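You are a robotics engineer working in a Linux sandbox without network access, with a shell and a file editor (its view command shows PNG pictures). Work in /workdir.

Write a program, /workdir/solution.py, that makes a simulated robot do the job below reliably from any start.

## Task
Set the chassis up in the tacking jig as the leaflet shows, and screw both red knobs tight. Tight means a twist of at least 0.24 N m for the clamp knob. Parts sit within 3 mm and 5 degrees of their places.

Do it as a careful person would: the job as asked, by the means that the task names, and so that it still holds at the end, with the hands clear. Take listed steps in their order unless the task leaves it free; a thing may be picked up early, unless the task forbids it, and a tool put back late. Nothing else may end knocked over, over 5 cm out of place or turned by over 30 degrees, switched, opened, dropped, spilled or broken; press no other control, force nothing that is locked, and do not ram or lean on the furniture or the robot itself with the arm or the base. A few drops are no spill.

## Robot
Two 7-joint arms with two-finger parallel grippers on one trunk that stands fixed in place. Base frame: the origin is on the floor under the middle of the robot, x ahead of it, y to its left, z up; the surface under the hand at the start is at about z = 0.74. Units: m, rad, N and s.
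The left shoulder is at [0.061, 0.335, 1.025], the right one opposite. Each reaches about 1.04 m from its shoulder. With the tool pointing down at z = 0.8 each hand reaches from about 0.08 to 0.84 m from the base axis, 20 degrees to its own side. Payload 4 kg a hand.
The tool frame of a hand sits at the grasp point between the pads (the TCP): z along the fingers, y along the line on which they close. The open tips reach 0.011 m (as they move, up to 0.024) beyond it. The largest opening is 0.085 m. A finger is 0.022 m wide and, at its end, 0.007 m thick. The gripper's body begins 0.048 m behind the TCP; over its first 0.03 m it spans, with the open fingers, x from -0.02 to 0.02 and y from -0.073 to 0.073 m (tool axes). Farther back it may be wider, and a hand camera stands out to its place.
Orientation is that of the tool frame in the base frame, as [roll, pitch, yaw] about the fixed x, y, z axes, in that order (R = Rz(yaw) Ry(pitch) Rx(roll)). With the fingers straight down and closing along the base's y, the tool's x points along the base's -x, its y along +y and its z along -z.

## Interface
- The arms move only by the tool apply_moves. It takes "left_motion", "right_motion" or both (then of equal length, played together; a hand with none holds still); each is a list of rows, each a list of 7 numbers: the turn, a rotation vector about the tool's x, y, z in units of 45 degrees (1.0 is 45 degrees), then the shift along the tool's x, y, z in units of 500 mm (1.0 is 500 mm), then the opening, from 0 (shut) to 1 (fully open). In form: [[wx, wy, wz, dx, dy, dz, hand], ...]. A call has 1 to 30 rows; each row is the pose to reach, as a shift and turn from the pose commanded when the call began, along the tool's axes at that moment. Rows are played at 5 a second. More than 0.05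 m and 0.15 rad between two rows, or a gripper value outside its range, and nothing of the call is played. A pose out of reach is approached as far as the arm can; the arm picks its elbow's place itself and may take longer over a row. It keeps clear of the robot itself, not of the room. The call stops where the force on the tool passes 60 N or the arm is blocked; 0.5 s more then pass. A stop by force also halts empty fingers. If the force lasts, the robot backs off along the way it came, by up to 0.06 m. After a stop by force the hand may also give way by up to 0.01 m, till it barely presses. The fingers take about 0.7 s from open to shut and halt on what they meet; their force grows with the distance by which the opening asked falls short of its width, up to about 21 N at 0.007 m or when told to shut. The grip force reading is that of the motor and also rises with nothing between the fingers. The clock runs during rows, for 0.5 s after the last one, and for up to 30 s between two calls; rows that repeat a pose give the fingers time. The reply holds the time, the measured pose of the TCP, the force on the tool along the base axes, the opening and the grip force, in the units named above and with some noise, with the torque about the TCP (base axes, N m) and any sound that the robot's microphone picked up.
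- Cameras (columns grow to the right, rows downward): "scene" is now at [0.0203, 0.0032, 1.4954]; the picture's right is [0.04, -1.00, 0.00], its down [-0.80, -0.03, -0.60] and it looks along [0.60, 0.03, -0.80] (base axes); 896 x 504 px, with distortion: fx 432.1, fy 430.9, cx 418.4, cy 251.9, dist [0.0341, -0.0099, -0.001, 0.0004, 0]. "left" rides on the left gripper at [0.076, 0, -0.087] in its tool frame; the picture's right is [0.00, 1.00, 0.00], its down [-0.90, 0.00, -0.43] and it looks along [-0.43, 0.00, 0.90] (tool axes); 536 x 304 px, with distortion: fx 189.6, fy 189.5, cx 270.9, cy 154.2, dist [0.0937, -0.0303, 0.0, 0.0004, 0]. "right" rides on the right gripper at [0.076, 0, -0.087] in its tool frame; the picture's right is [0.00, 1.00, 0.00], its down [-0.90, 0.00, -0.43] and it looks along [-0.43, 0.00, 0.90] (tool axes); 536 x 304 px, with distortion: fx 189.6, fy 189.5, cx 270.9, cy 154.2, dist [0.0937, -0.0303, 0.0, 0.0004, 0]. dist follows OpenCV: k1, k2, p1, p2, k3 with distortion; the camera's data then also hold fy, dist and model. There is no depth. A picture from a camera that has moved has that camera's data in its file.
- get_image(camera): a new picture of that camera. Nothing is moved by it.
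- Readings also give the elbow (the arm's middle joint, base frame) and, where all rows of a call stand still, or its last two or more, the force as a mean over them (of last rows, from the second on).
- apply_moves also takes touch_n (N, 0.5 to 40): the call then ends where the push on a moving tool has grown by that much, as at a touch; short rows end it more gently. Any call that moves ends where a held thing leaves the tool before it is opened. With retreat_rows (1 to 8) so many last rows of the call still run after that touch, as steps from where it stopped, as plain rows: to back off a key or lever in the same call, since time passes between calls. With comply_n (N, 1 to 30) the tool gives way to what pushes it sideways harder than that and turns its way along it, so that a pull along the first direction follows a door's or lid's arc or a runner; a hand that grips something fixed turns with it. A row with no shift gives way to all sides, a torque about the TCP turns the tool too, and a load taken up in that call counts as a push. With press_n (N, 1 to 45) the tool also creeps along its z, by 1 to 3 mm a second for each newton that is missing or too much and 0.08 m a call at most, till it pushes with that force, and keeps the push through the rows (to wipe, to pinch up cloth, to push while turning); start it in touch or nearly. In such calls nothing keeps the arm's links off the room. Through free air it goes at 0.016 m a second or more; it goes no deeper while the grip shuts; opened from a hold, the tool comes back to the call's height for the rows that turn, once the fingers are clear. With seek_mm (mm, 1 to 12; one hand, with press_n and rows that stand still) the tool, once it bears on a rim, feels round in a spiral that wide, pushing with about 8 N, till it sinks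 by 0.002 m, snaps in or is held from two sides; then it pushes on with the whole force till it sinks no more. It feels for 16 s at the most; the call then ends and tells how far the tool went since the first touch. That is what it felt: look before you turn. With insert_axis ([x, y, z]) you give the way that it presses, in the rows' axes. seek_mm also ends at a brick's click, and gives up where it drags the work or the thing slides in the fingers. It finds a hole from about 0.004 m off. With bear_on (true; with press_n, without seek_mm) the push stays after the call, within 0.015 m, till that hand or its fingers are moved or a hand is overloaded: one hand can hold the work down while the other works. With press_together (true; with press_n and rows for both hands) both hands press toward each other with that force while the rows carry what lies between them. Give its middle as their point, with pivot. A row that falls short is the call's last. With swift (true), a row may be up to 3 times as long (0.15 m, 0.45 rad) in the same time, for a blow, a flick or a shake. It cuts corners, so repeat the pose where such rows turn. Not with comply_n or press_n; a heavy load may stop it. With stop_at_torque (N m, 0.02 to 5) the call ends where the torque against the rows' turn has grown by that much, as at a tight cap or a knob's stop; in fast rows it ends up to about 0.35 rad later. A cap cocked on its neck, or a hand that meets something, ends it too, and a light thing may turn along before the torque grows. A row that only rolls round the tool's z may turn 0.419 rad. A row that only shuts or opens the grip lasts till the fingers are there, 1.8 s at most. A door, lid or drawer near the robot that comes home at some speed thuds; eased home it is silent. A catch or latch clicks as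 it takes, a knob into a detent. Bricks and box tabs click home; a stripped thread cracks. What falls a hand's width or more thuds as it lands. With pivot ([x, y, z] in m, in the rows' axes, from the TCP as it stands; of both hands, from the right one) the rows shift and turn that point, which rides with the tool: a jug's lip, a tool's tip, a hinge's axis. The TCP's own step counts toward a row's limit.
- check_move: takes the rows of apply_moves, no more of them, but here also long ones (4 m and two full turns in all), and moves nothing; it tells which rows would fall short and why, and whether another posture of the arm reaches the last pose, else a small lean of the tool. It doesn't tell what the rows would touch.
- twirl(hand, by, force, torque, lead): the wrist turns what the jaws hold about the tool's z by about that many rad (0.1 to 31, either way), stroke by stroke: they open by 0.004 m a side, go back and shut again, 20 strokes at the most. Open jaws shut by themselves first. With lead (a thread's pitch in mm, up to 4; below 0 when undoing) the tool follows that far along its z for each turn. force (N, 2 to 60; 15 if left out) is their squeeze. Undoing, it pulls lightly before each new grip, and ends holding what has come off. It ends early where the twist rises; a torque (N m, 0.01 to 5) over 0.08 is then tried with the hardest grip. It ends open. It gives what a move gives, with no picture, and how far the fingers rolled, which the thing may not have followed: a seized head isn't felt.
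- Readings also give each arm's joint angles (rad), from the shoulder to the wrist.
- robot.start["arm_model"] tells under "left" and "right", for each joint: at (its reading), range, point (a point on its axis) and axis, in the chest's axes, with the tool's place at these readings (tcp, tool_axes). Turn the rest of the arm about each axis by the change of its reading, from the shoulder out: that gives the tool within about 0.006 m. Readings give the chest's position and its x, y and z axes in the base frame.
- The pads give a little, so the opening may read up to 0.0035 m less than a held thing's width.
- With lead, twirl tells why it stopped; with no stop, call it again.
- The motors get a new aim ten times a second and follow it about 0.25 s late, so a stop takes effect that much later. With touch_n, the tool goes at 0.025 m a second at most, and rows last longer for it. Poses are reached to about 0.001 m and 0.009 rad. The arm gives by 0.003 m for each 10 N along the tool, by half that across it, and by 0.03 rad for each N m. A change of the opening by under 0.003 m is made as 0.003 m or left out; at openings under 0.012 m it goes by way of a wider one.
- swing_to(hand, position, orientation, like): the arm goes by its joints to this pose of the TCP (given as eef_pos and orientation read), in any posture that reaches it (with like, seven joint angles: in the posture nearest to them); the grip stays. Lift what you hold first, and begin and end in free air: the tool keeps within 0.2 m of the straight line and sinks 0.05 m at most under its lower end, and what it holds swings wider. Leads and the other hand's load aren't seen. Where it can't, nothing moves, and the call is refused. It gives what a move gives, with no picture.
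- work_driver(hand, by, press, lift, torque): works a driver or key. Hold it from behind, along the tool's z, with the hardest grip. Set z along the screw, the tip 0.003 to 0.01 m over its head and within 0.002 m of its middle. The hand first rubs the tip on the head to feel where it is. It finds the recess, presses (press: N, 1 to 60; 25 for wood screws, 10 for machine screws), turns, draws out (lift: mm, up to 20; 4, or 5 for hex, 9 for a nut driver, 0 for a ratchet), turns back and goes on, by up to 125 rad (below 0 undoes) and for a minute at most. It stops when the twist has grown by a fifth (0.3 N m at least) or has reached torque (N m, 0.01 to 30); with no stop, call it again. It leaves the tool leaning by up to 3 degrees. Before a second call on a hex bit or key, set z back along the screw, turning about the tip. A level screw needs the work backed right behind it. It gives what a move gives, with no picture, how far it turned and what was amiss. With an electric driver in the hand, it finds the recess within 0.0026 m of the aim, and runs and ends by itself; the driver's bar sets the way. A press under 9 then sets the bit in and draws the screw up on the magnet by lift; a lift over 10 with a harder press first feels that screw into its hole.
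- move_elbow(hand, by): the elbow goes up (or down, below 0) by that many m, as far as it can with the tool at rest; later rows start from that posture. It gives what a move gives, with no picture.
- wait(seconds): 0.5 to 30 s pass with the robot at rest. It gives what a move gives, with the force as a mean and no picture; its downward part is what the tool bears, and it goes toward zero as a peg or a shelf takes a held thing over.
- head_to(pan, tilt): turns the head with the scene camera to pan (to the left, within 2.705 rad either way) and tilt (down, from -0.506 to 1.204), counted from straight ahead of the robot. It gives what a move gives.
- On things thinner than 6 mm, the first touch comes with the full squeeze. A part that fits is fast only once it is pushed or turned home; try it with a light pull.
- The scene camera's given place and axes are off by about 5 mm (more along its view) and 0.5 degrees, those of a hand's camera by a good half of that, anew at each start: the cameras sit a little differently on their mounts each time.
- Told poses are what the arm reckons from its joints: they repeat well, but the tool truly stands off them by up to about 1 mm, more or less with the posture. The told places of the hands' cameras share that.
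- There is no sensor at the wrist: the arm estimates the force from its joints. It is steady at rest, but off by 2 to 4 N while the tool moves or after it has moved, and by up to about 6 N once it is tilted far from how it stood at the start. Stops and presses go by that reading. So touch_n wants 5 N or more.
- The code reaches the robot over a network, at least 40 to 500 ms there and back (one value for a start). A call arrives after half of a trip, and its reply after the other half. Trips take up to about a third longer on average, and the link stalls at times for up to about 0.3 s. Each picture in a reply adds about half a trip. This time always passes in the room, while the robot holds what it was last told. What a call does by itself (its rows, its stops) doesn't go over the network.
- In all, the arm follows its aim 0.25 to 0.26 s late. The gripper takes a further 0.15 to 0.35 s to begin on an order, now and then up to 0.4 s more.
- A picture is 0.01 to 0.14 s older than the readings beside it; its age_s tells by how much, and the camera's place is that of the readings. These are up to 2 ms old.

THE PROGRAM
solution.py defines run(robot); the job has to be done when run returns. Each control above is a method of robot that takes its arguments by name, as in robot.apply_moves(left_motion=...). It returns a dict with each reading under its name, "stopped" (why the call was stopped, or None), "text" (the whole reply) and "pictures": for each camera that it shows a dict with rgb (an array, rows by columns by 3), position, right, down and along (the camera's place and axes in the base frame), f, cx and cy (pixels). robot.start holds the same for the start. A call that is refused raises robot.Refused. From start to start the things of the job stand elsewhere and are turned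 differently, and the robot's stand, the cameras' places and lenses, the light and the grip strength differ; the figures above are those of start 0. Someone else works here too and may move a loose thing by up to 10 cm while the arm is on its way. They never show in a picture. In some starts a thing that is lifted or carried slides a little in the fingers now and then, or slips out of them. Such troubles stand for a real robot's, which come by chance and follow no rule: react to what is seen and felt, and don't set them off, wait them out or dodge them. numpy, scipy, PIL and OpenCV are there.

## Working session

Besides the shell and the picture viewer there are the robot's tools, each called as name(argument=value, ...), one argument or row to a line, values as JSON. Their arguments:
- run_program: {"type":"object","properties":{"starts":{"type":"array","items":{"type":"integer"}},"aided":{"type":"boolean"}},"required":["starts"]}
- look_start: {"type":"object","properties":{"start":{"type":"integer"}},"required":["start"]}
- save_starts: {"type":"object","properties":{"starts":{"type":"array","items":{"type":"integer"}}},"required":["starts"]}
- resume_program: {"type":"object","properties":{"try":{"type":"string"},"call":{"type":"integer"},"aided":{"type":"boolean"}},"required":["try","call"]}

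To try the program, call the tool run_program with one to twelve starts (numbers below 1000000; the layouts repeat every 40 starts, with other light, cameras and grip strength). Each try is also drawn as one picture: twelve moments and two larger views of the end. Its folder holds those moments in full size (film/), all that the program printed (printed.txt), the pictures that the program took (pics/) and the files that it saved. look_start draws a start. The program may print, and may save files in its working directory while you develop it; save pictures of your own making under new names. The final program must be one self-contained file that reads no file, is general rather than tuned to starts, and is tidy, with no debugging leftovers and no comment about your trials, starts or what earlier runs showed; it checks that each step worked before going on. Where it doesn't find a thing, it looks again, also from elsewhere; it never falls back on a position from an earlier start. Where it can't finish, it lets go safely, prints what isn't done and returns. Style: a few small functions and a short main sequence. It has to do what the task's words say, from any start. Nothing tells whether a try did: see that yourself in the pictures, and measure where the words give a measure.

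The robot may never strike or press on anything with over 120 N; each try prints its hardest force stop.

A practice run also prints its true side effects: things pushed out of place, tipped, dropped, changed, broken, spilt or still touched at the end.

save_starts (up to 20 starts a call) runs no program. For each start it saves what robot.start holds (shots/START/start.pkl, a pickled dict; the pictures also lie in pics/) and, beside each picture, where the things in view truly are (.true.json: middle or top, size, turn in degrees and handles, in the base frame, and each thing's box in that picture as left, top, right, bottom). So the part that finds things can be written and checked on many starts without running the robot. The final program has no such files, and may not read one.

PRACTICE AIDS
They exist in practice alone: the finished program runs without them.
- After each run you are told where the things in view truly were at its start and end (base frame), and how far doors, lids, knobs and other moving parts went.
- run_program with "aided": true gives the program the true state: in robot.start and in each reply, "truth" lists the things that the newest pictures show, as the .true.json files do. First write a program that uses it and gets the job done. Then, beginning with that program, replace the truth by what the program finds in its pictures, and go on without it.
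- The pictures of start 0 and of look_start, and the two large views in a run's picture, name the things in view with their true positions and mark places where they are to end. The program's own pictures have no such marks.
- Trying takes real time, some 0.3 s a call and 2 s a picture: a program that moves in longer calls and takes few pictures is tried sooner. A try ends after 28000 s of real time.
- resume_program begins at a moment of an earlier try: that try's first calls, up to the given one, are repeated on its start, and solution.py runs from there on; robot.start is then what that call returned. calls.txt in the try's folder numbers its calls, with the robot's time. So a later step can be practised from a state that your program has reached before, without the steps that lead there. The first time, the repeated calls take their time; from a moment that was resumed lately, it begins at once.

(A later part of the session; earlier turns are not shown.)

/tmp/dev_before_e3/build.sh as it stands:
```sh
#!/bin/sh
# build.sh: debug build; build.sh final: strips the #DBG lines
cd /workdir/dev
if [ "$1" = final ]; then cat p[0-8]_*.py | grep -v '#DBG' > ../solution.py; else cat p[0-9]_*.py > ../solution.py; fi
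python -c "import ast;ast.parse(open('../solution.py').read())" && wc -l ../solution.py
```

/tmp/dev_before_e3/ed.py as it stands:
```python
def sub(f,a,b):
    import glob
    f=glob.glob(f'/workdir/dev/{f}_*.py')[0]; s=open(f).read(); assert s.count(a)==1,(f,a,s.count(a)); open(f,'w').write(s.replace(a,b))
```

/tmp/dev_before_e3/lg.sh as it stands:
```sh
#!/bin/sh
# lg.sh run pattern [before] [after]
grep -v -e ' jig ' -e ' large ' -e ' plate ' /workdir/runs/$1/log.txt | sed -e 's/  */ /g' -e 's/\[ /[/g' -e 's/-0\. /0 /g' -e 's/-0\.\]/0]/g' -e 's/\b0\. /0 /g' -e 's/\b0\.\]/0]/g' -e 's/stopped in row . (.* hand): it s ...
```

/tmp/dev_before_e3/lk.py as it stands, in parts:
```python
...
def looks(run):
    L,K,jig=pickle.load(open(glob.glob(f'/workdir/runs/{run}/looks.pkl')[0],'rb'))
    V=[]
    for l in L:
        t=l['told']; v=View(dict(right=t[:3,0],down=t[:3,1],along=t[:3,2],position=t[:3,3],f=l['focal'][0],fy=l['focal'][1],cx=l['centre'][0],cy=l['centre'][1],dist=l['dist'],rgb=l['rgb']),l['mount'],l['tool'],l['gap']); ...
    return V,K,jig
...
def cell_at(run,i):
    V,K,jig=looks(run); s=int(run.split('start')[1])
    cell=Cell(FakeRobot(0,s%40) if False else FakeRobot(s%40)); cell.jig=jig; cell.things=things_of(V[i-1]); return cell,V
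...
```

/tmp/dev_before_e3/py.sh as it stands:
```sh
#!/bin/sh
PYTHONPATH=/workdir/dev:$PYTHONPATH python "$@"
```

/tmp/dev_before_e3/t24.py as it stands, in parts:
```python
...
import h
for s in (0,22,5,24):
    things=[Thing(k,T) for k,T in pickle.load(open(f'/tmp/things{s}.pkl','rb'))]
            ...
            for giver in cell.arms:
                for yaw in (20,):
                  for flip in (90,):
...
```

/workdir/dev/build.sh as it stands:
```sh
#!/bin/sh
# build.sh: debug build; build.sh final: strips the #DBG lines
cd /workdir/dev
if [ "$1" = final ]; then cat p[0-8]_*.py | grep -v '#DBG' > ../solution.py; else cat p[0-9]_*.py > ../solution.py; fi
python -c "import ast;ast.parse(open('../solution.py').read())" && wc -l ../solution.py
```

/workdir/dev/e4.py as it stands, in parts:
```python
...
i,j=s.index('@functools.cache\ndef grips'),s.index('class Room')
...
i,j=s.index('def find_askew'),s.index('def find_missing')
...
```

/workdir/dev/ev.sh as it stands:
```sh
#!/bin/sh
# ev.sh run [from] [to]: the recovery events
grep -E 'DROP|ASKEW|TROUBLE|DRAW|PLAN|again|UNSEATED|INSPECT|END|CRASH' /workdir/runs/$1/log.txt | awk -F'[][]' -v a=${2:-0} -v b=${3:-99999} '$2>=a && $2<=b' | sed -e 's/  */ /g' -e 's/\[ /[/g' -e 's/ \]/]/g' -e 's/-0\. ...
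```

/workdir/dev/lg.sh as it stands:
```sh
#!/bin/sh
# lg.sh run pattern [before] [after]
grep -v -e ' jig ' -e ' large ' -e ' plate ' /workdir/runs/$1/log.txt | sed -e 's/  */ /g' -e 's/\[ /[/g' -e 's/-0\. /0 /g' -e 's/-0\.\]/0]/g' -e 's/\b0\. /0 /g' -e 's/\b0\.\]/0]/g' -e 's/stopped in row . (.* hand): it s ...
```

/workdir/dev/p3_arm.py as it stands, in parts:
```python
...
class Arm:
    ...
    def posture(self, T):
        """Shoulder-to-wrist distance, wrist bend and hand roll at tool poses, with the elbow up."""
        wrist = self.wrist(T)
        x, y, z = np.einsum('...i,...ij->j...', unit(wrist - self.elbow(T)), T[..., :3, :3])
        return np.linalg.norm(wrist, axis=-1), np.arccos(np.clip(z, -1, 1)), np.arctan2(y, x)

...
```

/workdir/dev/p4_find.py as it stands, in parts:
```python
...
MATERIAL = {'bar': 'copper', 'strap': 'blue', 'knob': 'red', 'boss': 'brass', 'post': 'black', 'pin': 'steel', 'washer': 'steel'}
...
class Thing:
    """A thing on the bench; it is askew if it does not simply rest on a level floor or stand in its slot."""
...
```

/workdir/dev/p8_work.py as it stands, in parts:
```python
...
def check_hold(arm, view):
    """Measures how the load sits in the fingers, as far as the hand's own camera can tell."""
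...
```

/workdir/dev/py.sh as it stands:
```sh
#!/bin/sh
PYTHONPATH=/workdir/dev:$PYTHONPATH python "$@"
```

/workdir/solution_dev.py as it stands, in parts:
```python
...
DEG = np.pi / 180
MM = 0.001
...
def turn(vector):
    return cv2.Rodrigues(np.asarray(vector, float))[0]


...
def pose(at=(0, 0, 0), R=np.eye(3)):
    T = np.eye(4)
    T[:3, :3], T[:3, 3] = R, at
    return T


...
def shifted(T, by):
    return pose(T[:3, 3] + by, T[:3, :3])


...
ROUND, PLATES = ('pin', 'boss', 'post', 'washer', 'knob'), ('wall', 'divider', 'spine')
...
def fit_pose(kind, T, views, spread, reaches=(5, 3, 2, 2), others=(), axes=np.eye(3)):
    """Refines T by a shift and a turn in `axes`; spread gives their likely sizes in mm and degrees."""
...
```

```bash
cd /workdir/dev; cat h.py; cat > t30.py <<'EOF'
from lk import *
import h
h.log=lambda *a:print('   ',*a); h.keep=lambda *a:None; h.true=lambda p:''
class A: pass
def test(run):
    V,K,jig=looks(run)
    for i,v in enumerate(V):
        if v.info['load']==KIND:
            a=A(); a.load=Thing(KIND,None); a.T=v.tool; a.hold=v.info['hold']; a.gap=v.gap
            t=[x for x in (v.info['truth'] or []) if KIND in x['name']]
            print(run,i+1,end=' ')
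            check_hold(a,v)
            if t: print('        true',((np.array(t[0]['centre'])-Thing(KIND,a.T@a.hold).middle)*1000).round(1))
KIND=sys.argv[1]
for r in sys.argv[2:]: test(r)
EOF
python - <<'EOF'
from ed import sub
sub('p8', """    for drop in np.arange(4, 25, 2) * MM if kind in MATERIAL and fits[0][1] < 0.65 else ():
        T, share = fit_pose(kind, shifted(arm.T @ arm.hold, -Z * drop), [view], (0.3, 0.7, 0.7, 0, 1, 0.5), (3, 2, 2), axes=axes)
        fits.append((T, share - 0.15))
""", """    slid = kind not in PLATES and max(share for _, share in fits) < (0.78 if kind == 'channel' else 0.65)
    for drop in np.arange(4, 25, 2) * MM if slid else ():
        T, share = fit_pose(kind, shifted(arm.T @ arm.hold, -Z * drop), [view], np.maximum(spread, (0, 0, 0.7, 0, 1, 0)), (3, 2, 2), axes=axes)
        fits.append((T, share - 0.15))
""")
EOF
./build.sh; ls ../runs | tr '\n' ' '; ./py.sh t30.py channel 020_start15 018_start*
```

```text
import pickle,json,time,sys,glob,os
sys.path.insert(0,'/workdir/dev')
from show import sheet
exec(compile(''.join(open(f).read() for f in sorted(glob.glob('/workdir/dev/p[0-9]_*.py'))),'/workdir/solution_dev.py','exec'))
open('/workdir/solution_dev.py','w').write(''.join(open(f).read() for f in sorted(glob.glob('/workdir/dev/p[0-9]_*.py'))))
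np.set_printoptions(precision=3,suppress=True,linewidth=170)
NAMES={'chassis channel':'channel','spine plate':'spine','vented end wall':'wall','arched divider':'divider','copper backing bar':'bar','locating pin':'pin','weld boss':'boss','heel post':'post','clamp strap':'strap','thick washer':'washer','clamp knob':'knob'}
STARTS=[0,5,7,9,10,15,18,22,24,25,26,38,39]
def load(s):
    f=[f for f in sorted(glob.glob(f'/workdir/runs/01[0-2]_start{s}/shots.pkl'))][-1]
    S=pickle.load(open(f,'rb')); mounts={k:np.zeros(6) for k in ('left','right','scene')}
    V=[]; truth=[]
    for p in S:
        v=View(p,mounts[p['side']],p['T'],p['gap']); v.side=p['side']; v.tag=p['tag']; V.append(v)
        for t in p['truth'] or []:
            k=NAMES.get(t['name'],t['name'])
            if not any(u['kind']==k and np.allclose(u['centre'],t['centre'],atol=0.004) for u in truth): truth.append(dict(t,kind=k))
    return V,truth
def overlay(v,P,scale=4,margin=10,size=None):
    u=v.project(P); lo=np.maximum(u.min(0)-margin,0).astype(int); hi=np.minimum(u.max(0)+margin,v.size).astype(int)
    if size: scale=size/max(hi-lo)
    im=cv2.resize(v.rgb[lo[1]:hi[1],lo[0]:hi[0]].astype(np.uint8),None,fx=scale,fy=scale,interpolation=cv2.INTER_CUBIC)
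    for p in (u-lo+.5)*scale-.5: cv2.circle(im,(int(p[0]*16),int(p[1]*16)),14,(255,0,255),-1,cv2.LINE_AA,4)
    return im
def loadcal(s):
    V,truth=load(s); out,m=pickle.load(open(f'/tmp/cal{s}.pkl','rb'))
    for v in V: v.mount[:]=m[v.side]
    return V,truth,out
def rect(v,o,ex,ey,w,h,res=0.001,step=0.05):
    a=np.arange(-w/2,w/2,res); b=np.arange(-h/2,h/2,res); A,B=np.meshgrid(a,b)
    im=sample(v.rgb,v.project(np.array(o)+A[...,None]*ex+B[...,None]*ey)).astype(np.uint8)
    for k in range(-20,21):
        x=int(round((k*step+w/2)/res)); y=int(round((k*step+h/2)/res)); c=(255,0,0) if k==0 else (0,255,255)
        if 0<=x<im.shape[1]: im[::5,x]=c
        if 0<=y<im.shape[0]: im[y,::5]=c
    return im
class FakeRobot:
    def __init__(s,st): s.start=pickle.load(open(f'/workdir/shots/{st}/start.pkl','rb'))
1939 ../solution.py
003_start0 004_start0 005_start0 006_start0 007_start0 008_start8 009_start5 010_start5 011_start0 011_start10 011_start15 011_start18 011_start22 011_start24 011_start25 011_start26 011_start38 011_start39 011_start7 011_start9 012_start1 012_start2 012_start3 012_start4 013_start0 013_start1 013_start2 013_start3 013_start4 013_start8 016_start0 016_start10 016_start2 016_start5 016_start7 016_start9 017_start0 018_start0 018_start2 018_start22 018_start5 018_start7 018_start9 019_start10 019_start15 019_start18 019_start24 019_start25 019_start26 020_start10 020_start15 020_start18 020_start25 020_start26 020_start38 021_start18 022_start18 023_start18 024_start18 025_start18 026_start18 027_start18 028_start18 029_start18 020_start15 117     hold 0.77 [0.388 0.705 6.734][-0.5 -0.  -0. ] 0.002 
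020_start15 118     hold 0.81 [ 0.274  0.377 11.529][-0.7 -0.2 -0.2] 0.002 
020_start15 119     hold 0.78 [0.087 0.095 8.712][-0.1  0.4 -0.1] 0.002 
        true [ 1.2  1.8 -0.7]
020_start15 120     hold 0.78 [0.162 0.206 9.017][-0.4  0.5 -0.1] 0.002 
        true [ 0.6  1.9 -0.3]
020_start15 139     hold 0.96 [0.058 0.789 0.266][-0.7 -0.1 -0.1] 0.002 
        true [ 0.5  1.3 -0.3]
020_start15 140     hold 0.96 [ 0.019  0.079 -0.182][-0.2 -0.  -0. ] 0.002 
        true [ 1.1  2.  -0.9]
018_start* 87     hold 0.93 [ 0.146 -0.022  2.836][ 1.1 -0.1  0.1] 0.0019 
        true [ 0.3 -0.7  1. ]
018_start* 88     hold 0.93 [-0.003  0.07   0.232][-0.2  0.  -0. ] 0.0019 
        true [-0.6 -1.   1.1]
```

```bash
cd /workdir/dev; ls /tmp/things*.pkl; (timeout 500 ./py.sh smoke.py 0 24 > /tmp/smoke.txt 2>&1 &) ; timeout 500 ./py.sh t24.py; cat /tmp/smoke.txt
```

```text
/tmp/things0.pkl
/tmp/things10.pkl
/tmp/things15.pkl
/tmp/things18.pkl
/tmp/things22.pkl
/tmp/things24.pkl
/tmp/things25.pkl
/tmp/things26.pkl
/tmp/things38.pkl
/tmp/things39.pkl
/tmp/things5.pkl
/tmp/things7.pkl
/tmp/things9.pkl
0 [0.621 0.051 0.76 ]
   | wall | l 2.8/7.9 g[-24.  19.] | noplan
   | wall | l 2.8/7.5 g[-24.  16.] | noplan
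   | divider | l 2.8/7.9 g[-24.  19.] | noplan
   | divider | l 2.8/7.5 g[-24.  16.] | noplan
   | spine | l 2.8/14.2 g[-40.  19.] | noplan
22 [0.721 0.099 0.76 ]
   | wall | l 2.8/8.8 g[-24.  22.] | noplan
   | wall | l 2.8/7.5 g[-24.  16.] | noplan
   | divider | l 2.8/8.1 g[-24.  19.] | noplan
   | divider | l 2.8/7.5 g[-24.  16.] | noplan
   | spine | l 2.8/18.9 g[-40.  25.] | noplan
5 [0.621 0.051 0.76 ]
   | wall | l 2.8/7.9 g[-24.  19.] | noplan
   | wall | l 2.8/7.5 g[-24.  16.] | noplan
   | divider | l 2.8/7.9 g[-24.  19.] | noplan
   | divider | l 2.8/7.5 g[-24.  16.] | noplan
   | spine | l 2.8/14.6 g[-40.  13.] | noplan
24 [ 0.671 -0.001  0.76 ]
   | wall | l 2.8/7.9 g[-24.  19.] | noplan
   | wall | l 2.8/7.5 g[-24.  16.] | noplan
   | divider | l 2.8/7.9 g[-24.  19.] | noplan
   | divider | l 2.8/7.5 g[-24.  16.] | noplan
   | spine | l 2.8/14.9 g[-40.  13.] | noplan
0 The chassis is set up and both knobs are tight.
   sim 1021 calls 430 lead 0.03 cpu 50 stops 4
24 The chassis is set up and both knobs are tight.
   sim 986 calls 412 lead 0.075 cpu 37 stops 3
```

```bash
cd /workdir/dev; sed -i 's/for yaw in (20,):/for yaw in (20 if giver.sign>0 else 200,110):/; s/for s in (0,22,5,24)/for s in (0,22)/' t24.py; (timeout 560 ./py.sh t24.py > /tmp/t24.txt 2>&1 &) ; timeout 560 ./py.sh t28.py; cat /tmp/t24.txt
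```

```text
019_start18 bar bar True False
   -> transfer bar [(np.float64(3.3), 'right'), array([ 0.448, -0.039,  0.748]), None]
    81 s
019_start10 wall wall False False
   -> transfer wall [(np.float64(2.68), 'right'), array([0.67 , 0.072, 0.77 ]), 0.038]
    2 s
019_start10 wall wall False True
   -> transfer wall [(np.float64(0.68), 'left'), array([ 0.453, -0.008,  0.774]), None]
    2 s
019_start10 wall wall True False
    DRAW wall [670. 176. 741.] [-34.641  20.      0.   ] 34.84703618545026
   press [0.67  0.176 0.741] [-0.035  0.02   0.   ]
   T the wall had too little room around it
    0 s
019_start10 wall wall True False
   -> hand_over wall [(np.float64(2.88), 'right'), array([0.67 , 0.072, 0.77 ]), 0.038]
    0 s
019_start15 channel channel False False
   -> transfer channel [(np.float64(0.1), 'left'), array([ 0.389, -0.081,  0.74 ]), None]
    2 s
019_start26 channel channel False False
   -> transfer channel [(np.float64(1.67), 'right'), array([0.407, 0.162, 0.74 ]), None]
    15 s
019_start25 channel channel False False
   -> transfer channel [(np.float64(0.09), 'right'), array([ 0.332, -0.21 ,  0.74 ]), None]
    1 s
019_start24 washer washer False False
   -> transfer washer [(np.float64(5.11), 'right'), array([0.461, 0.   , 0.74 ]), None]
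    2 s
0 [0.621 0.051 0.76 ]
   | wall | l 2.8/7.9 g[-24.  19.] | l 2.8/7.9 g[-24.  19.] | r 2.7/7.8 g[24. 16.] | r 2.8/7.8 g[24. 16.]
   | wall | l 2.8/7.5 g[-24.  16.] | l 2.8/7.5 g[-24.  16.] | r 2.7/7.5 g[24. 16.] | r 2.8/7.5 g[24. 16.]
   | divider | l 2.8/7.9 g[-24.  19.] | l 2.8/7.9 g[-24.  19.] | r 2.7/7.9 g[24. 19.] | r 2.8/7.9 g[24. 19.]
```

```bash
cd /workdir/dev; pkill -f t24.py; ./build.sh; mkdir -p bak030; cp p[0-9]_*.py bak030/; df -h /workdir | tail -1
```

```text
1939 ../solution.py
/dev/vda        252G  7.7G   74G  10% /
```

run_program(
  starts=[51,52,53,54,56,57],
)

```text
start 51: the program ran to its end; ended at 1779 s after 587 calls; force stops 0; side effects: none; picture: runs/030_start51/film.png
truly, at the start (base frame, m): chassis channel middle [0.439, 0.334, 0.76], turned 179.0 degrees; spine plate middle [0.756, 0.383, 0.767], turned -90.0 degrees; vented end wall middle [0.672, 0.44, 0.767], turned 0.0 degrees; arched divider middle [0.672, 0.364, 0.767], turned 0.0 degrees; arched divider middle [0.672, 0.326, 0.767], turned 0.0 degrees; vented end wall middle [0.672, 0.402, 0.767], turned 0.0 degrees; copper backing bar middle [0.406, 0.148, 0.746], turned -108.0 degrees; locating pin middle [0.837, -0.175, 0.762], turned -142.0 degrees; weld boss middle [0.69, -0.382, 0.748], turned -128.0 degrees; heel post middle [0.734, 0.09, 0.775], turned 90.0 degrees; clamp strap middle [0.456, -0.387, 0.745], turned -168.0 degrees; thick washer middle [0.673, -0.257, 0.768], turned -84.0 degrees; copper backing bar middle [0.431, -0.196, 0.746], turned 33.0 degrees; locating pin middle [0.435, -0.095, 0.762], turned 151.0 degrees; weld boss middle [0.597, -0.149, 0.748], turned -100.0 degrees; heel post middle [0.599, -0.356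, 0.775], turned -157.0 degrees
truly, at the end (base frame, m): chassis channel middle [0.62, 0.05, 0.788], turned 91.0 degrees; spine plate middle [0.62, 0.05, 0.789], turned 91.0 degrees; vented end wall middle [0.621, -0.022, 0.789], turned 1.0 degrees; arched divider middle [0.621, 0.026, 0.789], turned 1.0 degrees; arched divider middle [0.62, 0.074, 0.789], turned 1.0 degrees; vented end wall middle [0.62, 0.123, 0.789], turned -179.0 degrees; copper backing bar middle [0.62, 0.122, 0.762], turned -90.0 degrees; heel post middle [0.62, 0.184, 0.783], turned 30.0 degrees; clamp strap middle [0.62, -0.055, 0.813], turned -89.0 degrees; copper backing bar middle [0.62, -0.022, 0.762], turned 90.0 degrees; locating pin middle [0.596, 0.098, 0.77], turned -146.0 degrees; weld boss middle [0.596, 0.098, 0.778], turned -97.0 degrees; heel post middle [0.62, -0.084, 0.783], turned -68.0 degrees; clamp strap middle [0.621, 0.154, 0.813], turned 90.0 degrees; clamp knob middle [0.62, 0.154, 0.832], turned -101.0 degrees; clamp knob middle [0.62, -0.054, 0.832], turned 99.0 degrees
Looking again: the wall slipped out of the fingers
The chassis is set up and both knobs are tight.
placed 20 jig [620.33  50.54]

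start 52: the program ran to its end; ended at 1831 s after 622 calls; force stops 0; side effects: none; picture: runs/030_start52/film.png
truly, at the start (base frame, m): chassis channel middle [0.48, 0.317, 0.76], turned -17.0 degrees; spine plate middle [0.831, 0.44, 0.767], turned -90.0 degrees; vented end wall middle [0.747, 0.497, 0.767], turned 0.0 degrees; arched divider middle [0.747, 0.421, 0.767], turned 0.0 degrees; arched divider middle [0.747, 0.383, 0.767], turned 0.0 degrees; vented end wall middle [0.747, 0.459, 0.767], turned 0.0 degrees; copper backing bar middle [0.472, -0.316, 0.746], turned -109.0 degrees; locating pin middle [0.889, -0.164, 0.762], turned 73.0 degrees; weld boss middle [0.774, 0.154, 0.748], turned 164.0 degrees; heel post middle [0.649, -0.14, 0.775], turned 143.0 degrees; clamp strap middle [0.544, 0.079, 0.745], turned 22.0 degrees; thick washer middle [0.75, -0.215, 0.768], turned -96.0 degrees; copper backing bar middle [0.627, -0.069, 0.746], turned 52.0 degrees; locating pin middle [0.824, 0.174, 0.762], turned -156.0 degrees; weld boss middle [0.518, 0.016, 0.748], turned -45.0 degrees; heel post middle [0.502, -0.101, 0.775], turned 21.0 degrees
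truly, at the end (base frame, m): chassis channel middle [0.67, 0.15, 0.788], turned -90.0 degrees; spine plate middle [0.67, 0.15, 0.789], turned 90.0 degrees; vented end wall middle [0.67, 0.077, 0.789], turned 0.0 degrees; arched divider middle [0.67, 0.126, 0.789], turned 0.0 degrees; arched divider middle [0.671, 0.174, 0.789], turned 0.0 degrees; vented end wall middle [0.671, 0.222, 0.789], turned 0.0 degrees; copper backing bar middle [0.67, 0.078, 0.762], turned -90.0 degrees; locating pin middle [0.694, 0.102, 0.77], turned 132.0 degrees; weld boss middle [0.646, 0.198, 0.778], turned 164.0 degrees; heel post middle [0.67, 0.016, 0.783], turned -156.0 degrees; clamp strap middle [0.669, 0.255, 0.813], turned 90.0 degrees; thick washer middle [0.67, 0.254, 0.82], turned -83.0 degrees; copper backing bar middle [0.67, 0.222, 0.762], turned 90.0 degrees; locating pin middle [0.646, 0.198, 0.77], turned 129.0 degrees; weld boss middle [0.694, 0.102, 0.778], turned 0.0 degrees; heel post middle [0.67, 0.284, 0.783], turned -22.0 degrees
Looking again: the bar slipped out of the fingers
Looking again: the knob is no longer where it was
The chassis is set up and both knobs are tight.
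placed 20 jig [669.15 148.92]

start 53: the program ran to its end; ended at 1665 s after 611 calls; force stops 0; side effects: none; picture: runs/030_start53/film.png
truly, at the start (base frame, m): chassis channel middle [0.368, 0.309, 0.76], turned 4.0 degrees; spine plate middle [0.757, 0.347, 0.767], turned -85.0 degrees; vented end wall middle [0.668, 0.396, 0.767], turned 5.0 degrees; arched divider middle [0.675, 0.32, 0.767], turned 5.0 degrees; arched divider middle [0.678, 0.282, 0.767], turned 5.0 degrees; vented end wall middle [0.671, 0.358, 0.767], turned 5.0 degrees; copper backing bar middle [0.405, -0.235, 0.746], turned 19.0 degrees; locating pin middle [0.576, -0.345, 0.762], turned -140.0 degrees; weld boss middle [0.52, -0.105, 0.748], turned 110.0 degrees; heel post middle [0.702, -0.401, 0.775], turned 143.0 degrees; clamp strap middle [0.341, -0.36, 0.745], turned -74.0 degrees; thick washer middle [0.682, -0.253, 0.768], turned -88.0 degrees; copper backing bar middle [0.44, -0.105, 0.746], turned -32.0 degrees; locating pin middle [0.769, 0.022, 0.762], turned -37.0 degrees; weld boss middle [0.627, -0.003, 0.768], turned 100.0 degrees; heel post middle [0.763, -0.054, 0.775], turned -168.0 degrees
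truly, at the end (base frame, m): chassis channel middle [0.62, 0.05, 0.788], turned -90.0 degrees; spine plate middle [0.62, 0.05, 0.789], turned -90.0 degrees; vented end wall middle [0.62, -0.022, 0.789], turned 0.0 degrees; arched divider middle [0.62, 0.026, 0.789], turned 0.0 degrees; arched divider middle [0.62, 0.074, 0.789], turned 0.0 degrees; vented end wall middle [0.62, 0.122, 0.789], turned 0.0 degrees; copper backing bar middle [0.62, -0.022, 0.762], turned 90.0 degrees; weld boss middle [0.644, 0.002, 0.778], turned 94.0 degrees; heel post middle [0.62, -0.084, 0.783], turned -127.0 degrees; clamp strap middle [0.62, -0.055, 0.813], turned -89.0 degrees; thick washer middle [0.62, 0.154, 0.82], turned -43.0 degrees; copper backing bar middle [0.62, 0.122, 0.762], turned -90.0 degrees; locating pin middle [0.596, 0.098, 0.77], turned -88.0 degrees; weld boss middle [0.596, 0.098, 0.778], turned 180.0 degrees; heel post middle [0.62, 0.184, 0.783], turned 177.0 degrees; clamp strap middle [0.621, 0.154, 0.813], turned 90.0 degrees
Looking again: the channel slipped out of the fingers
The chassis is set up and both knobs are tight.
placed 20 jig [621.04  49.44]

start 54: the program ran to its end; ended at 1690 s after 594 calls; force stops 0; side effects: none; picture: runs/030_start54/film.png
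truly, at the start (base frame, m): chassis channel middle [0.404, 0.294, 0.76], turned 108.0 degrees; spine plate middle [0.781, 0.423, 0.767], turned -109.0 degrees; vented end wall middle [0.72, 0.505, 0.767], turned -19.0 degrees; arched divider middle [0.695, 0.433, 0.767], turned -19.0 degrees; arched divider middle [0.682, 0.397, 0.767], turned -19.0 degrees; vented end wall middle [0.708, 0.469, 0.767], turned -19.0 degrees; copper backing bar middle [0.973, -0.177, 0.746], turned 78.0 degrees; locating pin middle [0.639, -0.357, 0.762], turned 17.0 degrees; weld boss middle [0.812, 0.184, 0.748], turned 136.0 degrees; heel post middle [0.529, 0.01, 0.775], turned -131.0 degrees; clamp strap middle [0.633, -0.238, 0.745], turned -119.0 degrees; thick washer middle [0.751, -0.206, 0.768], turned -87.0 degrees; copper backing bar middle [0.452, -0.149, 0.746], turned -173.0 degrees; locating pin middle [0.64, -0.122, 0.762], turned -163.0 degrees; weld boss middle [0.867, -0.171, 0.748], turned -164.0 degrees; heel post middle [0.497, -0.286, 0.775], turned -94.0 degrees
truly, at the end (base frame, m): chassis channel middle [0.67, 0.101, 0.788], turned 90.0 degrees; spine plate middle [0.671, 0.101, 0.789], turned 90.0 degrees; vented end wall middle [0.671, 0.029, 0.789], turned 0.0 degrees; arched divider middle [0.671, 0.077, 0.789], turned 0.0 degrees; arched divider middle [0.671, 0.125, 0.789], turned 0.0 degrees; vented end wall middle [0.671, 0.173, 0.789], turned 0.0 degrees; copper backing bar middle [0.67, 0.028, 0.762], turned 90.0 degrees; locating pin middle [0.694, 0.052, 0.77], turned 100.0 degrees; weld boss middle [0.646, 0.149, 0.778], turned 151.0 degrees; heel post middle [0.67, 0.234, 0.783], turned 170.0 degrees; clamp strap middle [0.67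, 0.204, 0.813], turned 90.0 degrees; copper backing bar middle [0.67, 0.172, 0.762], turned -90.0 degrees; locating pin middle [0.646, 0.148, 0.77], turned -27.0 degrees; weld boss middle [0.694, 0.053, 0.778], turned 151.0 degrees; heel post middle [0.67, -0.034, 0.783], turned -4.0 degrees; clamp strap middle [0.671, -0.005, 0.813], turned -89.0 degrees
The chassis is set up and both knobs are tight.
placed 20 jig [670.59 100.45]

start 56: the program ran to its end; ended at 2645 s after 1149 calls; force stops 0; side effects: none; picture: runs/030_start56/film.png
truly, at the start (base frame, m): chassis channel middle [0.452, 0.196, 0.76], turned 174.0 degrees; spine plate middle [0.787, 0.284, 0.767], turned -93.0 degrees; vented end wall middle [0.707, 0.346, 0.767], turned -3.0 degrees; arched divider middle [0.702, 0.27, 0.767], turned -3.0 degrees; arched divider middle [0.7, 0.232, 0.767], turned -3.0 degrees; vented end wall middle [0.704, 0.308, 0.767], turned -3.0 degrees; copper backing bar middle [0.452, -0.063, 0.746], turned 103.0 degrees; locating pin middle [0.761, -0.138, 0.762], turned -30.0 degrees; weld boss middle [0.72, -0.473, 0.748], turned 123.0 degrees; heel post middle [0.77, -0.18, 0.775], turned 168.0 degrees; clamp strap middle [0.597, -0.389, 0.745], turned 13.0 degrees; thick washer middle [0.699, -0.361, 0.768], turned -94.0 degrees; copper backing bar middle [0.579, -0.307, 0.746], turned 46.0 degrees; locating pin middle [0.741, 0.045, 0.762], turned 37.0 degrees; weld boss middle [0.635, -0.429, 0.748], turned -47.0 degrees; heel post middle [0.909, -0.354, 0.775], turned 57.0 degrees
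truly, at the end (base frame, m): chassis channel middle [0.62, -0.05, 0.788], turned 90.0 degrees; spine plate middle [0.787, 0.284, 0.767], turned -93.0 degrees; vented end wall middle [0.62, -0.123, 0.789], turned 0.0 degrees; arched divider middle [0.687, 0.128, 0.741], turned -46.0 degrees; arched divider middle [0.621, -0.026, 0.789], turned 0.0 degrees; vented end wall middle [0.621, 0.022, 0.789], turned 0.0 degrees; copper backing bar middle [0.62, 0.021, 0.762], turned 90.0 degrees; weld boss middle [0.644, -0.098, 0.778], turned 153.0 degrees; heel post middle [0.77, -0.18, 0.775], turned 168.0 degrees; clamp strap middle [0.597, -0.389, 0.745], turned 13.0 degrees; thick washer middle [0.699, -0.361, 0.768], turned -94.0 degrees; copper backing bar middle [0.62, -0.123, 0.762], turned 90.0 degrees; heel post middle [0.909, -0.354, 0.775], turned 57.0 degrees; clamp strap middle [0.371, -0.174, 0.745], turned 171.0 degrees; thick washer middle [0.695, -0.413, 0.768], turned -94.0 degrees; clamp knob middle [0.613, -0.539, 0.75], turned -147.0 degrees
Looking again: the bar slipped out of the fingers
Looking again: the bar slipped out of the fingers
Looking again: the fingers did not get hold of the boss
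Looking again: the divider slipped out of the fingers
Looking again: no divider was found
Looking again: no divider was found
Looking again: no divider was found
Looking again: no divider was found
Looking again: no divider was found
Looking again: no divider was found
Looking again: no divider was found
Looking again: no divider was found
Looking again: no divider was found
Looking again: no divider was found
Looking again: no divider was found
Not in place: divider, spine, post, post, strap, strap, washer, washer, knob, knob
placed 10 jig [620.3  -48.88]

start 57: the program ran to its end; ended at 1376 s after 543 calls; force stops 0; side effects: none; picture: runs/030_start57/film.png
truly, at the start (base frame, m): chassis channel middle [0.422, 0.218, 0.76], turned 63.0 degrees; spine plate middle [0.732, 0.39, 0.767], turned -81.0 degrees; vented end wall middle [0.64, 0.434, 0.767], turned 9.0 degrees; arched divider middle [0.652, 0.359, 0.767], turned 9.0 degrees; arched divider middle [0.658, 0.321, 0.767], turned 9.0 degrees; vented end wall middle [0.646, 0.396, 0.767], turned 9.0 degrees; copper backing bar middle [0.766, 0.107, 0.746], turned -176.0 degrees; locating pin middle [0.536, -0.261, 0.762], turned 137.0 degrees; weld boss middle [0.535, -0.087, 0.748], turned -112.0 degrees; heel post middle [0.722, -0.38, 0.775], turned -37.0 degrees; clamp strap middle [0.551, -0.39, 0.745], turned -16.0 degrees; thick washer middle [0.705, -0.259, 0.768], turned -93.0 degrees; copper backing bar middle [0.38, -0.305, 0.746], turned -38.0 degrees; locating pin middle [0.9, -0.241, 0.762], turned 92.0 degrees; weld boss middle [0.413, -0.131, 0.748], turned -147.0 degrees; heel post middle [0.63, -0.391, 0.775], turned -76.0 degrees
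truly, at the end (base frame, m): chassis channel middle [0.62, 0.05, 0.788], turned 90.0 degrees; spine plate middle [0.62, 0.05, 0.789], turned -90.0 degrees; vented end wall middle [0.621, -0.022, 0.789], turned 0.0 degrees; arched divider middle [0.62, 0.027, 0.789], turned 0.0 degrees; arched divider middle [0.62, 0.075, 0.789], turned 0.0 degrees; vented end wall middle [0.62, 0.122, 0.789], turned 0.0 degrees; copper backing bar middle [0.62, 0.122, 0.762], turned 90.0 degrees; locating pin middle [0.596, 0.098, 0.77], turned -147.0 degrees; weld boss middle [0.596, 0.098, 0.778], turned -108.0 degrees; heel post middle [0.62, 0.184, 0.783], turned 54.0 degrees; clamp strap middle [0.62, -0.056, 0.813], turned -90.0 degrees; thick washer middle [0.62, 0.154, 0.82], turned -49.0 degrees; copper backing bar middle [0.62, -0.022, 0.762], turned 90.0 degrees; locating pin middle [0.644, 0.002, 0.77], turned -147.0 degrees; weld boss middle [0.644, 0.002, 0.778], turned -162.0 degrees; heel post middle [0.62, -0.084, 0.783], turned 14.0 degrees
Looking again: no free way for the arm
Looking again: no free way for the arm
Looking again: no free way for the arm
Looking again: no free way for the arm
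Looking again: no free way for the arm
Looking again: no free way for the arm
Looking again: no free way for the arm
Looking again: no free way for the arm
Looking again: no free way for the arm
Looking again: no free way for the arm
Looking again: no free way for the arm
Looking again: no free way for the arm
Not in place: knob
placed 19 jig [619.92  49.74]
```

```bash
cd /workdir/dev; cat ../runs/030_start51/printed.txt | head -30; ls ../runs/030_start51; grep END ../runs/030*/log.txt; ./lg.sh 030_start57 'twirl|TROUBLE|PLAN knob|swing ' | tail -50
```

```text
Looking again: the wall slipped out of the fingers
The chassis is set up and both knobs are tight.
placed 20 jig [620.33  50.54]
calls.txt
film
film.png
log.txt
looks.pkl
pics
printed.txt
solution.py
../runs/030_start51/log.txt:[144] END 1795 cpu 270
../runs/030_start52/log.txt:[158] END 1848 cpu 243
../runs/030_start53/log.txt:[146] END 1690 cpu 217
../runs/030_start54/log.txt:[138] END 1669 cpu 203
../runs/030_start56/log.txt:[458] END 2870 cpu 993
../runs/030_start57/log.txt:[136] END 1425 cpu 199
[64] PLAN boss right 0.53 lean [0 0] head 0 [-8. 0 2.5] swing 0 from [0.53 -0.09 0.75] to [0.6 0.1 0.77] seat 498.9
--
[70] PLAN boss right 0.06 lean [0 0] head 30 [0 0 1.5] swing 0 from [0.41 -0.13 0.75] to [0.64 0 0.77] seat 532.7
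--
[76] PLAN wall left 3.16 lean [15. 15.] head 9 [-12. 0 22.] swing 0 from [0.65 0.4 0.77] to [0.62 0.12 0.77] seat 575.2
--
[80] PLAN wall left 3.1 lean [15. 15.] head 9 [-12. 0 19.] swing 0 from [0.64 0.43 0.77] to [0.62 -0.02 0.77] seat 625.9
--
[84] PLAN divider left 0.06 lean [0 0] head 9 [0 0 13.] swing 0 from [0.66 0.32 0.77] to [0.62 0.07 0.77] seat 676.1
--
[88] PLAN divider left 0.06 lean [0 0] head 9 [0 0 13.] swing 0 from [0.65 0.36 0.77] to [0.62 0.03 0.77] seat 722.8
--
[92] PLAN spine left 0.2 lean [0 0] head -81 [0 0 13.] swing 0 from [0.73 0.39 0.77] to [0.62 0.05 0.77] seat 771.3
--
[96] PLAN post right 0.87 lean [15. 15.] head 0 [8. 0 41.] swing 0 from [0.72 -0.38 0.77] to [0.62 0.18 0.75] seat 828.3
--
[102] PLAN post right 0.1 lean [0 0] head 0 [0 0 35.] swing 0 from [0.63 -0.39 0.77] to [0.62 -0.08 0.75] seat 881.0
--
[108] PLAN strap left 0.22 lean [0 0] head 13 [0 0 1.5] swing 0 from [0.49 -0.17 0.74] to [0.62 0.15 0.81] seat 928.7
--
[114] PLAN strap right 0.37 lean [0 0] head -16 [0 0 2.5] swing 0 from [0.55 -0.39 0.74] to [0.62 -0.06 0.81] seat 973.8
--
[120] PLAN washer right 0.23 lean [7.5 7.5] head 0 [0 0 -0.5] swing 0 from [0.71 -0.26 0.77] to [0.62 0.15 0.82] seat 1012.3
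--
[126] PLAN washer right 0.01 lean [0 0] head 0 [0 0 -0.5] swing 0 from [0.7 -0.31 0.77] to [0.62 -0.05 0.82] seat 1050.1
--
[132] PLAN knob right 0.03 lean [0 0] head 15 [0 0 7.5] swing 0 from [0.6 -0.25 0.75] to [0.46 0 0.74] stop 1083.8
--
[134] PLAN knob left 0.03 lean [0 0] head -45 [0 0 7.5] swing 0 from [0.46 0 0.75] to [0.62 0.15 0.82] seat 1122.3
--
[136] twirl [-0.5 0.3 6.73] 2.351 0.0475 None fingers rolled: 6.004 / strokes: 3
[136] twirl [0.4 0.2 -0.27] 2.155 0.0472 None fingers rolled: 6.004 / strokes: 3
[136] twirl [0 -0.3 -1.07] 1.918 0.0468 None fingers rolled: 6.004 / strokes: 3
[136] twirl [0.7 0 -0.77] 1.677 0.0468 None fingers rolled: 6.004 / strokes: 3
[136] twirl [1. -0.2 -0.77] 1.438 0.0468 None fingers rolled: 6.004 / strokes: 3
[136] twirl [0.1 -0.2 0.03] 1.194 0.0472 None fingers rolled: 6.004 / strokes: 4
[136] twirl [0.2 0 -0.57] 2.66 0.0472 the twist at the wrist rose to the torque asked for fingers rolled: 1.484 / strokes: 3 / stopped: the twist at the wrist rose to the torque asked for
--
[136] TROUBLE no free way for the arm 1371.3 1111.3
[136] TROUBLE no free way for the arm 1371.3 1111.3
[136] TROUBLE no free way for the arm 1371.3 1111.3
[136] TROUBLE no free way for the arm 1371.3 1111.3
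[136] TROUBLE no free way for the arm 1371.3 1111.3
[136] TROUBLE no free way for the arm 1371.3 1111.3
[136] TROUBLE no free way for the arm 1371.3 1111.3
[136] TROUBLE no free way for the arm 1371.3 1111.3
[136] TROUBLE no free way for the arm 1371.3 1111.3
[136] TROUBLE no free way for the arm 1371.3 1111.3
[136] TROUBLE no free way for the arm 1371.3 1111.3
[136] TROUBLE no free way for the arm 1371.3 1111.3
```

```bash
cd /workdir/dev; ./ev.sh 030_start56 | tail -60
```

```text
[34] again bar 0.83 [-0.11 -0.81 -0.14] tilt 0 2 
[34] PLAN bar right 1.31 lean [0 0] head 13 [-36. 0 5.5] swing 0 from [0.45 -0.06 0.75] to [0.62 0.02 0.76] seat 211.8
[34] TROUBLE the bar slipped
[38] ASKEW bar 0.84 [453.11 -63.11 744.75] [0 -0.03 -1.] False tr [452.93 -63.24 740.] 
[40] again bar 0.84 [-0.42 -0.18 1.09] tilt 0 2 
[40] PLAN bar left 1.32 lean [-7.5 -7.5] head 9 [24. 0 6.5] swing 0 from [0.45 -0.06 0.75] to [0.62 0.02 0.76] seat 287.2
[40] TROUBLE the bar slipped
[44] ASKEW bar 0.83 [453.48 -63.2 743.98] [0 0.03 1.] False tr [452.36 -63.69 740.] 
[46] again bar 0.85 [-0.32 -0.16 1.36] tilt 0 2 
[46] PLAN bar left 1.32 lean [-7.5 -7.5] head 9 [24. 0 6.5] swing 0 from [0.45 -0.06 0.75] to [0.62 0.02 0.76] seat 370.7
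[50] again bar 0.89 [-0.87 -0.1 -0.01] tilt 0 2 
[50] PLAN bar right 1.31 lean [7.5 7.5] head -44 [24. 0 6.5] swing 0 from [0.58 -0.31 0.75] to [0.62 -0.12 0.76] seat 449.2
[54] again pin 0.65 [-0.4 -0.53 -0.22] tilt 0 2 
[54] PLAN pin left 0.52 lean [7.5 7.5] head -30 [3.46 -2. 14.5] swing 0 from [0.74 0.05 0.76] to [0.6 0 0.75] seat 528.8
[60] again pin 0.71 [-0.29 -0.15 -0.1] tilt 0 2 
[60] PLAN pin right 0.53 lean [7.5 7.5] head -30 [0 0 14.5] swing 0 from [0.76 -0.14 0.76] to [0.64 -0.1 0.75] seat 571.0
[66] again channel 0.9 [-0.04 -0.09 -0.16] tilt 0 2 
[66] PLAN channel left 0.09 lean [0 0] head -6 [0 49. 15.] swing 0 from [0.45 0.2 0.76] to [0.62 -0.05 0.77] seat 614.1
[72] again boss 0.69 [-1.06 -0.76 0.41] tilt 0 2 
[72] PLAN boss right 0.06 lean [0 0] head -15 [0 0 1.5] swing 0 from [0.63 -0.43 0.75] to [0.6 0 0.77] seat 658.6
[78] again boss 0.71 [-1.11 -0.85 0.77] tilt 0 2 
[78] PLAN boss right 0.06 lean [0 0] head -15 [0 0 1.5] swing 0 from [0.72 -0.47 0.75] to [0.64 -0.1 0.77] seat 694.6
[78] TROUBLE the fingers did not get hold of the boss 652.2 704.5
[82] ASKEW boss 0.8 [641.09 -456.13 745.81] [0.04 -0.03 1.] False tr [719.85 -472.92 740.] 
[84] again boss 0.69 [0.28 -0.42 1.65] tilt 0 2 
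[84] PLAN boss right 0.06 lean [0 0] head -15 [0 0 1.5] swing 0 from [0.64 -0.46 0.75] to [0.64 -0.1 0.77] seat 738.7
[90] again wall 0.99 [-0.13 -0.07 -0.19] tilt 0 2 
[90] PLAN wall left 3.17 lean [15. 15.] head -3 [-12. 0 22.] swing 0 from [0.7 0.31 0.77] to [0.62 0.02 0.77] seat 783.2
[94] again wall 0.99 [-0.73 -0.13 0.15] tilt 0 2 
[94] PLAN wall left 3.03 lean [22.5 22.5] head -3 [-8. 0 19.] swing 0 from [0.71 0.35 0.77] to [0.62 -0.12 0.77] seat 833.2
[98] again divider 1.0 [-0.22 -0.23 -0.24] tilt 0 2 
[98] PLAN divider left 0.06 lean [0 0] head -3 [0 0 13.] swing 0 from [0.7 0.23 0.77] to [0.62 -0.02 0.77] seat 883.6
[102] again divider 1.0 [-0.16 -0.02 -0.04] tilt 0 2 
[102] PLAN divider left 0.07 lean [0 0] head -3 [0 0 13.] swing 0 from [0.7 0.27 0.77] to [0.62 -0.07 0.77] seat 930.5
[102] TROUBLE the divider slipped
[106] ASKEW divider 0.73 [550.61 -12.59 778.43] [-0.01 0.28 -0.96] True tr [608.6 -36.87 769.17] 
[138] TROUBLE no divider was found 1119.7 1144.5
[170] TROUBLE no divider was found 1272.7 1296.6
[202] TROUBLE no divider was found 1421.2 1445.6
[234] TROUBLE no divider was found 1570.2 1594.5
[266] TROUBLE no divider was found 1718.2 1742.3
[298] TROUBLE no divider was found 1865.8 1890.0
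[330] TROUBLE no divider was found 2013.6 2038.2
[362] TROUBLE no divider was found 2164.5 2188.2
[394] TROUBLE no divider was found 2312.3 2336.8
[426] TROUBLE no divider was found 2462.3 2486.9
[458] TROUBLE no divider was found 2611.5 2635.4
[458] END 2870 cpu 993
```

```bash
cd /workdir/dev; tail -5 ../runs/030_start57/calls.txt | cut -c1-200; cat > t31.py <<'EOF'
from lk import *
cell,V=cell_at('030_start57',136)
v=V[-1]; print(v.info['reply']); a=cell.arms[0]
T=v.tool; j=v.info['reply']['left_joint angles']; print(a.posture(T),j[6])
T=shifted(T@pose(R=turn(Z*(2.66-j[6]))),Z*0.005); print(a.posture(T), np.array(a.posture(T))/DEG)
EOF
./py.sh t31.py; ./lg.sh 030_start56 '^\[(10[2-9]|1[1-3][0-9])\]' | cut -c1-200; grep '^\[1[12][0-9]\]' ../runs/030_start56/log.txt | grep -E 'plate|large' | cut -c1-200
```

```text
539 1351.6 s apply_moves
540 1368.2 s twirl
541 1369.4 s apply_moves
542 1371.3 s apply_moves
543 1375.7 s apply_moves
{'time': 1139.6, 'left_eef_pos': [0.6196, 0.1547, 0.8769], 'left_orientation': [-3.14, 0.002, -0.262], 'left_ft_force': [1.8, 0.5, 0.4], 'left_mean force': [1.7, 0.58, 0.24], 'left_wrist_torque': [-0.06, 0.26, 0.15], 'left_finger_gap': 0.032, 'left_grasp_force': 27.8, 'left_joint angles': [0.051, 0.866, -0.532, 1.19, 0.429, 1.196, -0.321], 'left_elbow': [0.3781, 0.3201, 1.3], "left joints allow a turn about the tool's z of": [3.665, -3.491]}
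(np.float64(0.6103538422148164), np.float64(1.142713728576707), np.float64(0.05665416701082198)) -0.321
(np.float64(0.6116961733239522), np.float64(1.1546312056684802), np.float64(-2.92441578605869)) [  35.048   66.155 -167.557]
[102] again divider 1.0 [-0.16 -0.02 -0.04] tilt 0 2 
[102] PLAN divider left 0.07 lean [0 0] head -3 [0 0 13.] swing 0 from [0.7 0.27 0.77] to [0.62 -0.07 0.77] seat 930.5
[102] down [0.05 -0.14 -0.45] None
[102] gap 0.002 [-0.9 0.4 1.2]
[102] TROUBLE the divider slipped out of the fingers 945.9 776.2
[102] redrive right [-2.48 0.18 -0.28] [0.17 0.66 -0.72 1.66 0.74 0.96 -1.39]
[106] ASKEW divider 0.73 [550.61 -12.59 778.43] [-0.01 0.28 -0.96] True trace [608.6 -36.87 769.17] 
[122] small washer 0.69 [0.7 -0.36 0.77] 0; 0.61 [0.7 -0.41 0.77] 0;
[122] small strap 0.88 [0.37 -0.17 0.74] 0; 0.88 [0.6 -0.39 0.74] 0; 0.38 [1. -0.57 0.74] 0;
[122] small knob 0.89 [0.61 -0.54 0.75] 0; 0.88 [0.36 -0.48 0.75] 0;
[122] small post 0.85 [0.91 -0.35 0.77] 0; 0.76 [0.77 -0.18 0.77] 0;
[138] TROUBLE no divider was found 1119.7 1144.5
[122] large leaflet 0.58 [ 0.83 -0.06] -88
[122] large bin 0.34 [ 0.89 -0.62] -90
[122] large rack 0.73 [0.72 0.29] -3
[122] large block 0.7 [ 0.73 -0.34] -94
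[122] plate wall [0.03, 0.09]
[122] plate divider [0.25, 0.39]
[122] plate spine [0.66]
```

```bash
cd /workdir/dev; ./py.sh lk.py 030_start56 raw 102 103 104 105 106 108
```

```text
(no output)
```

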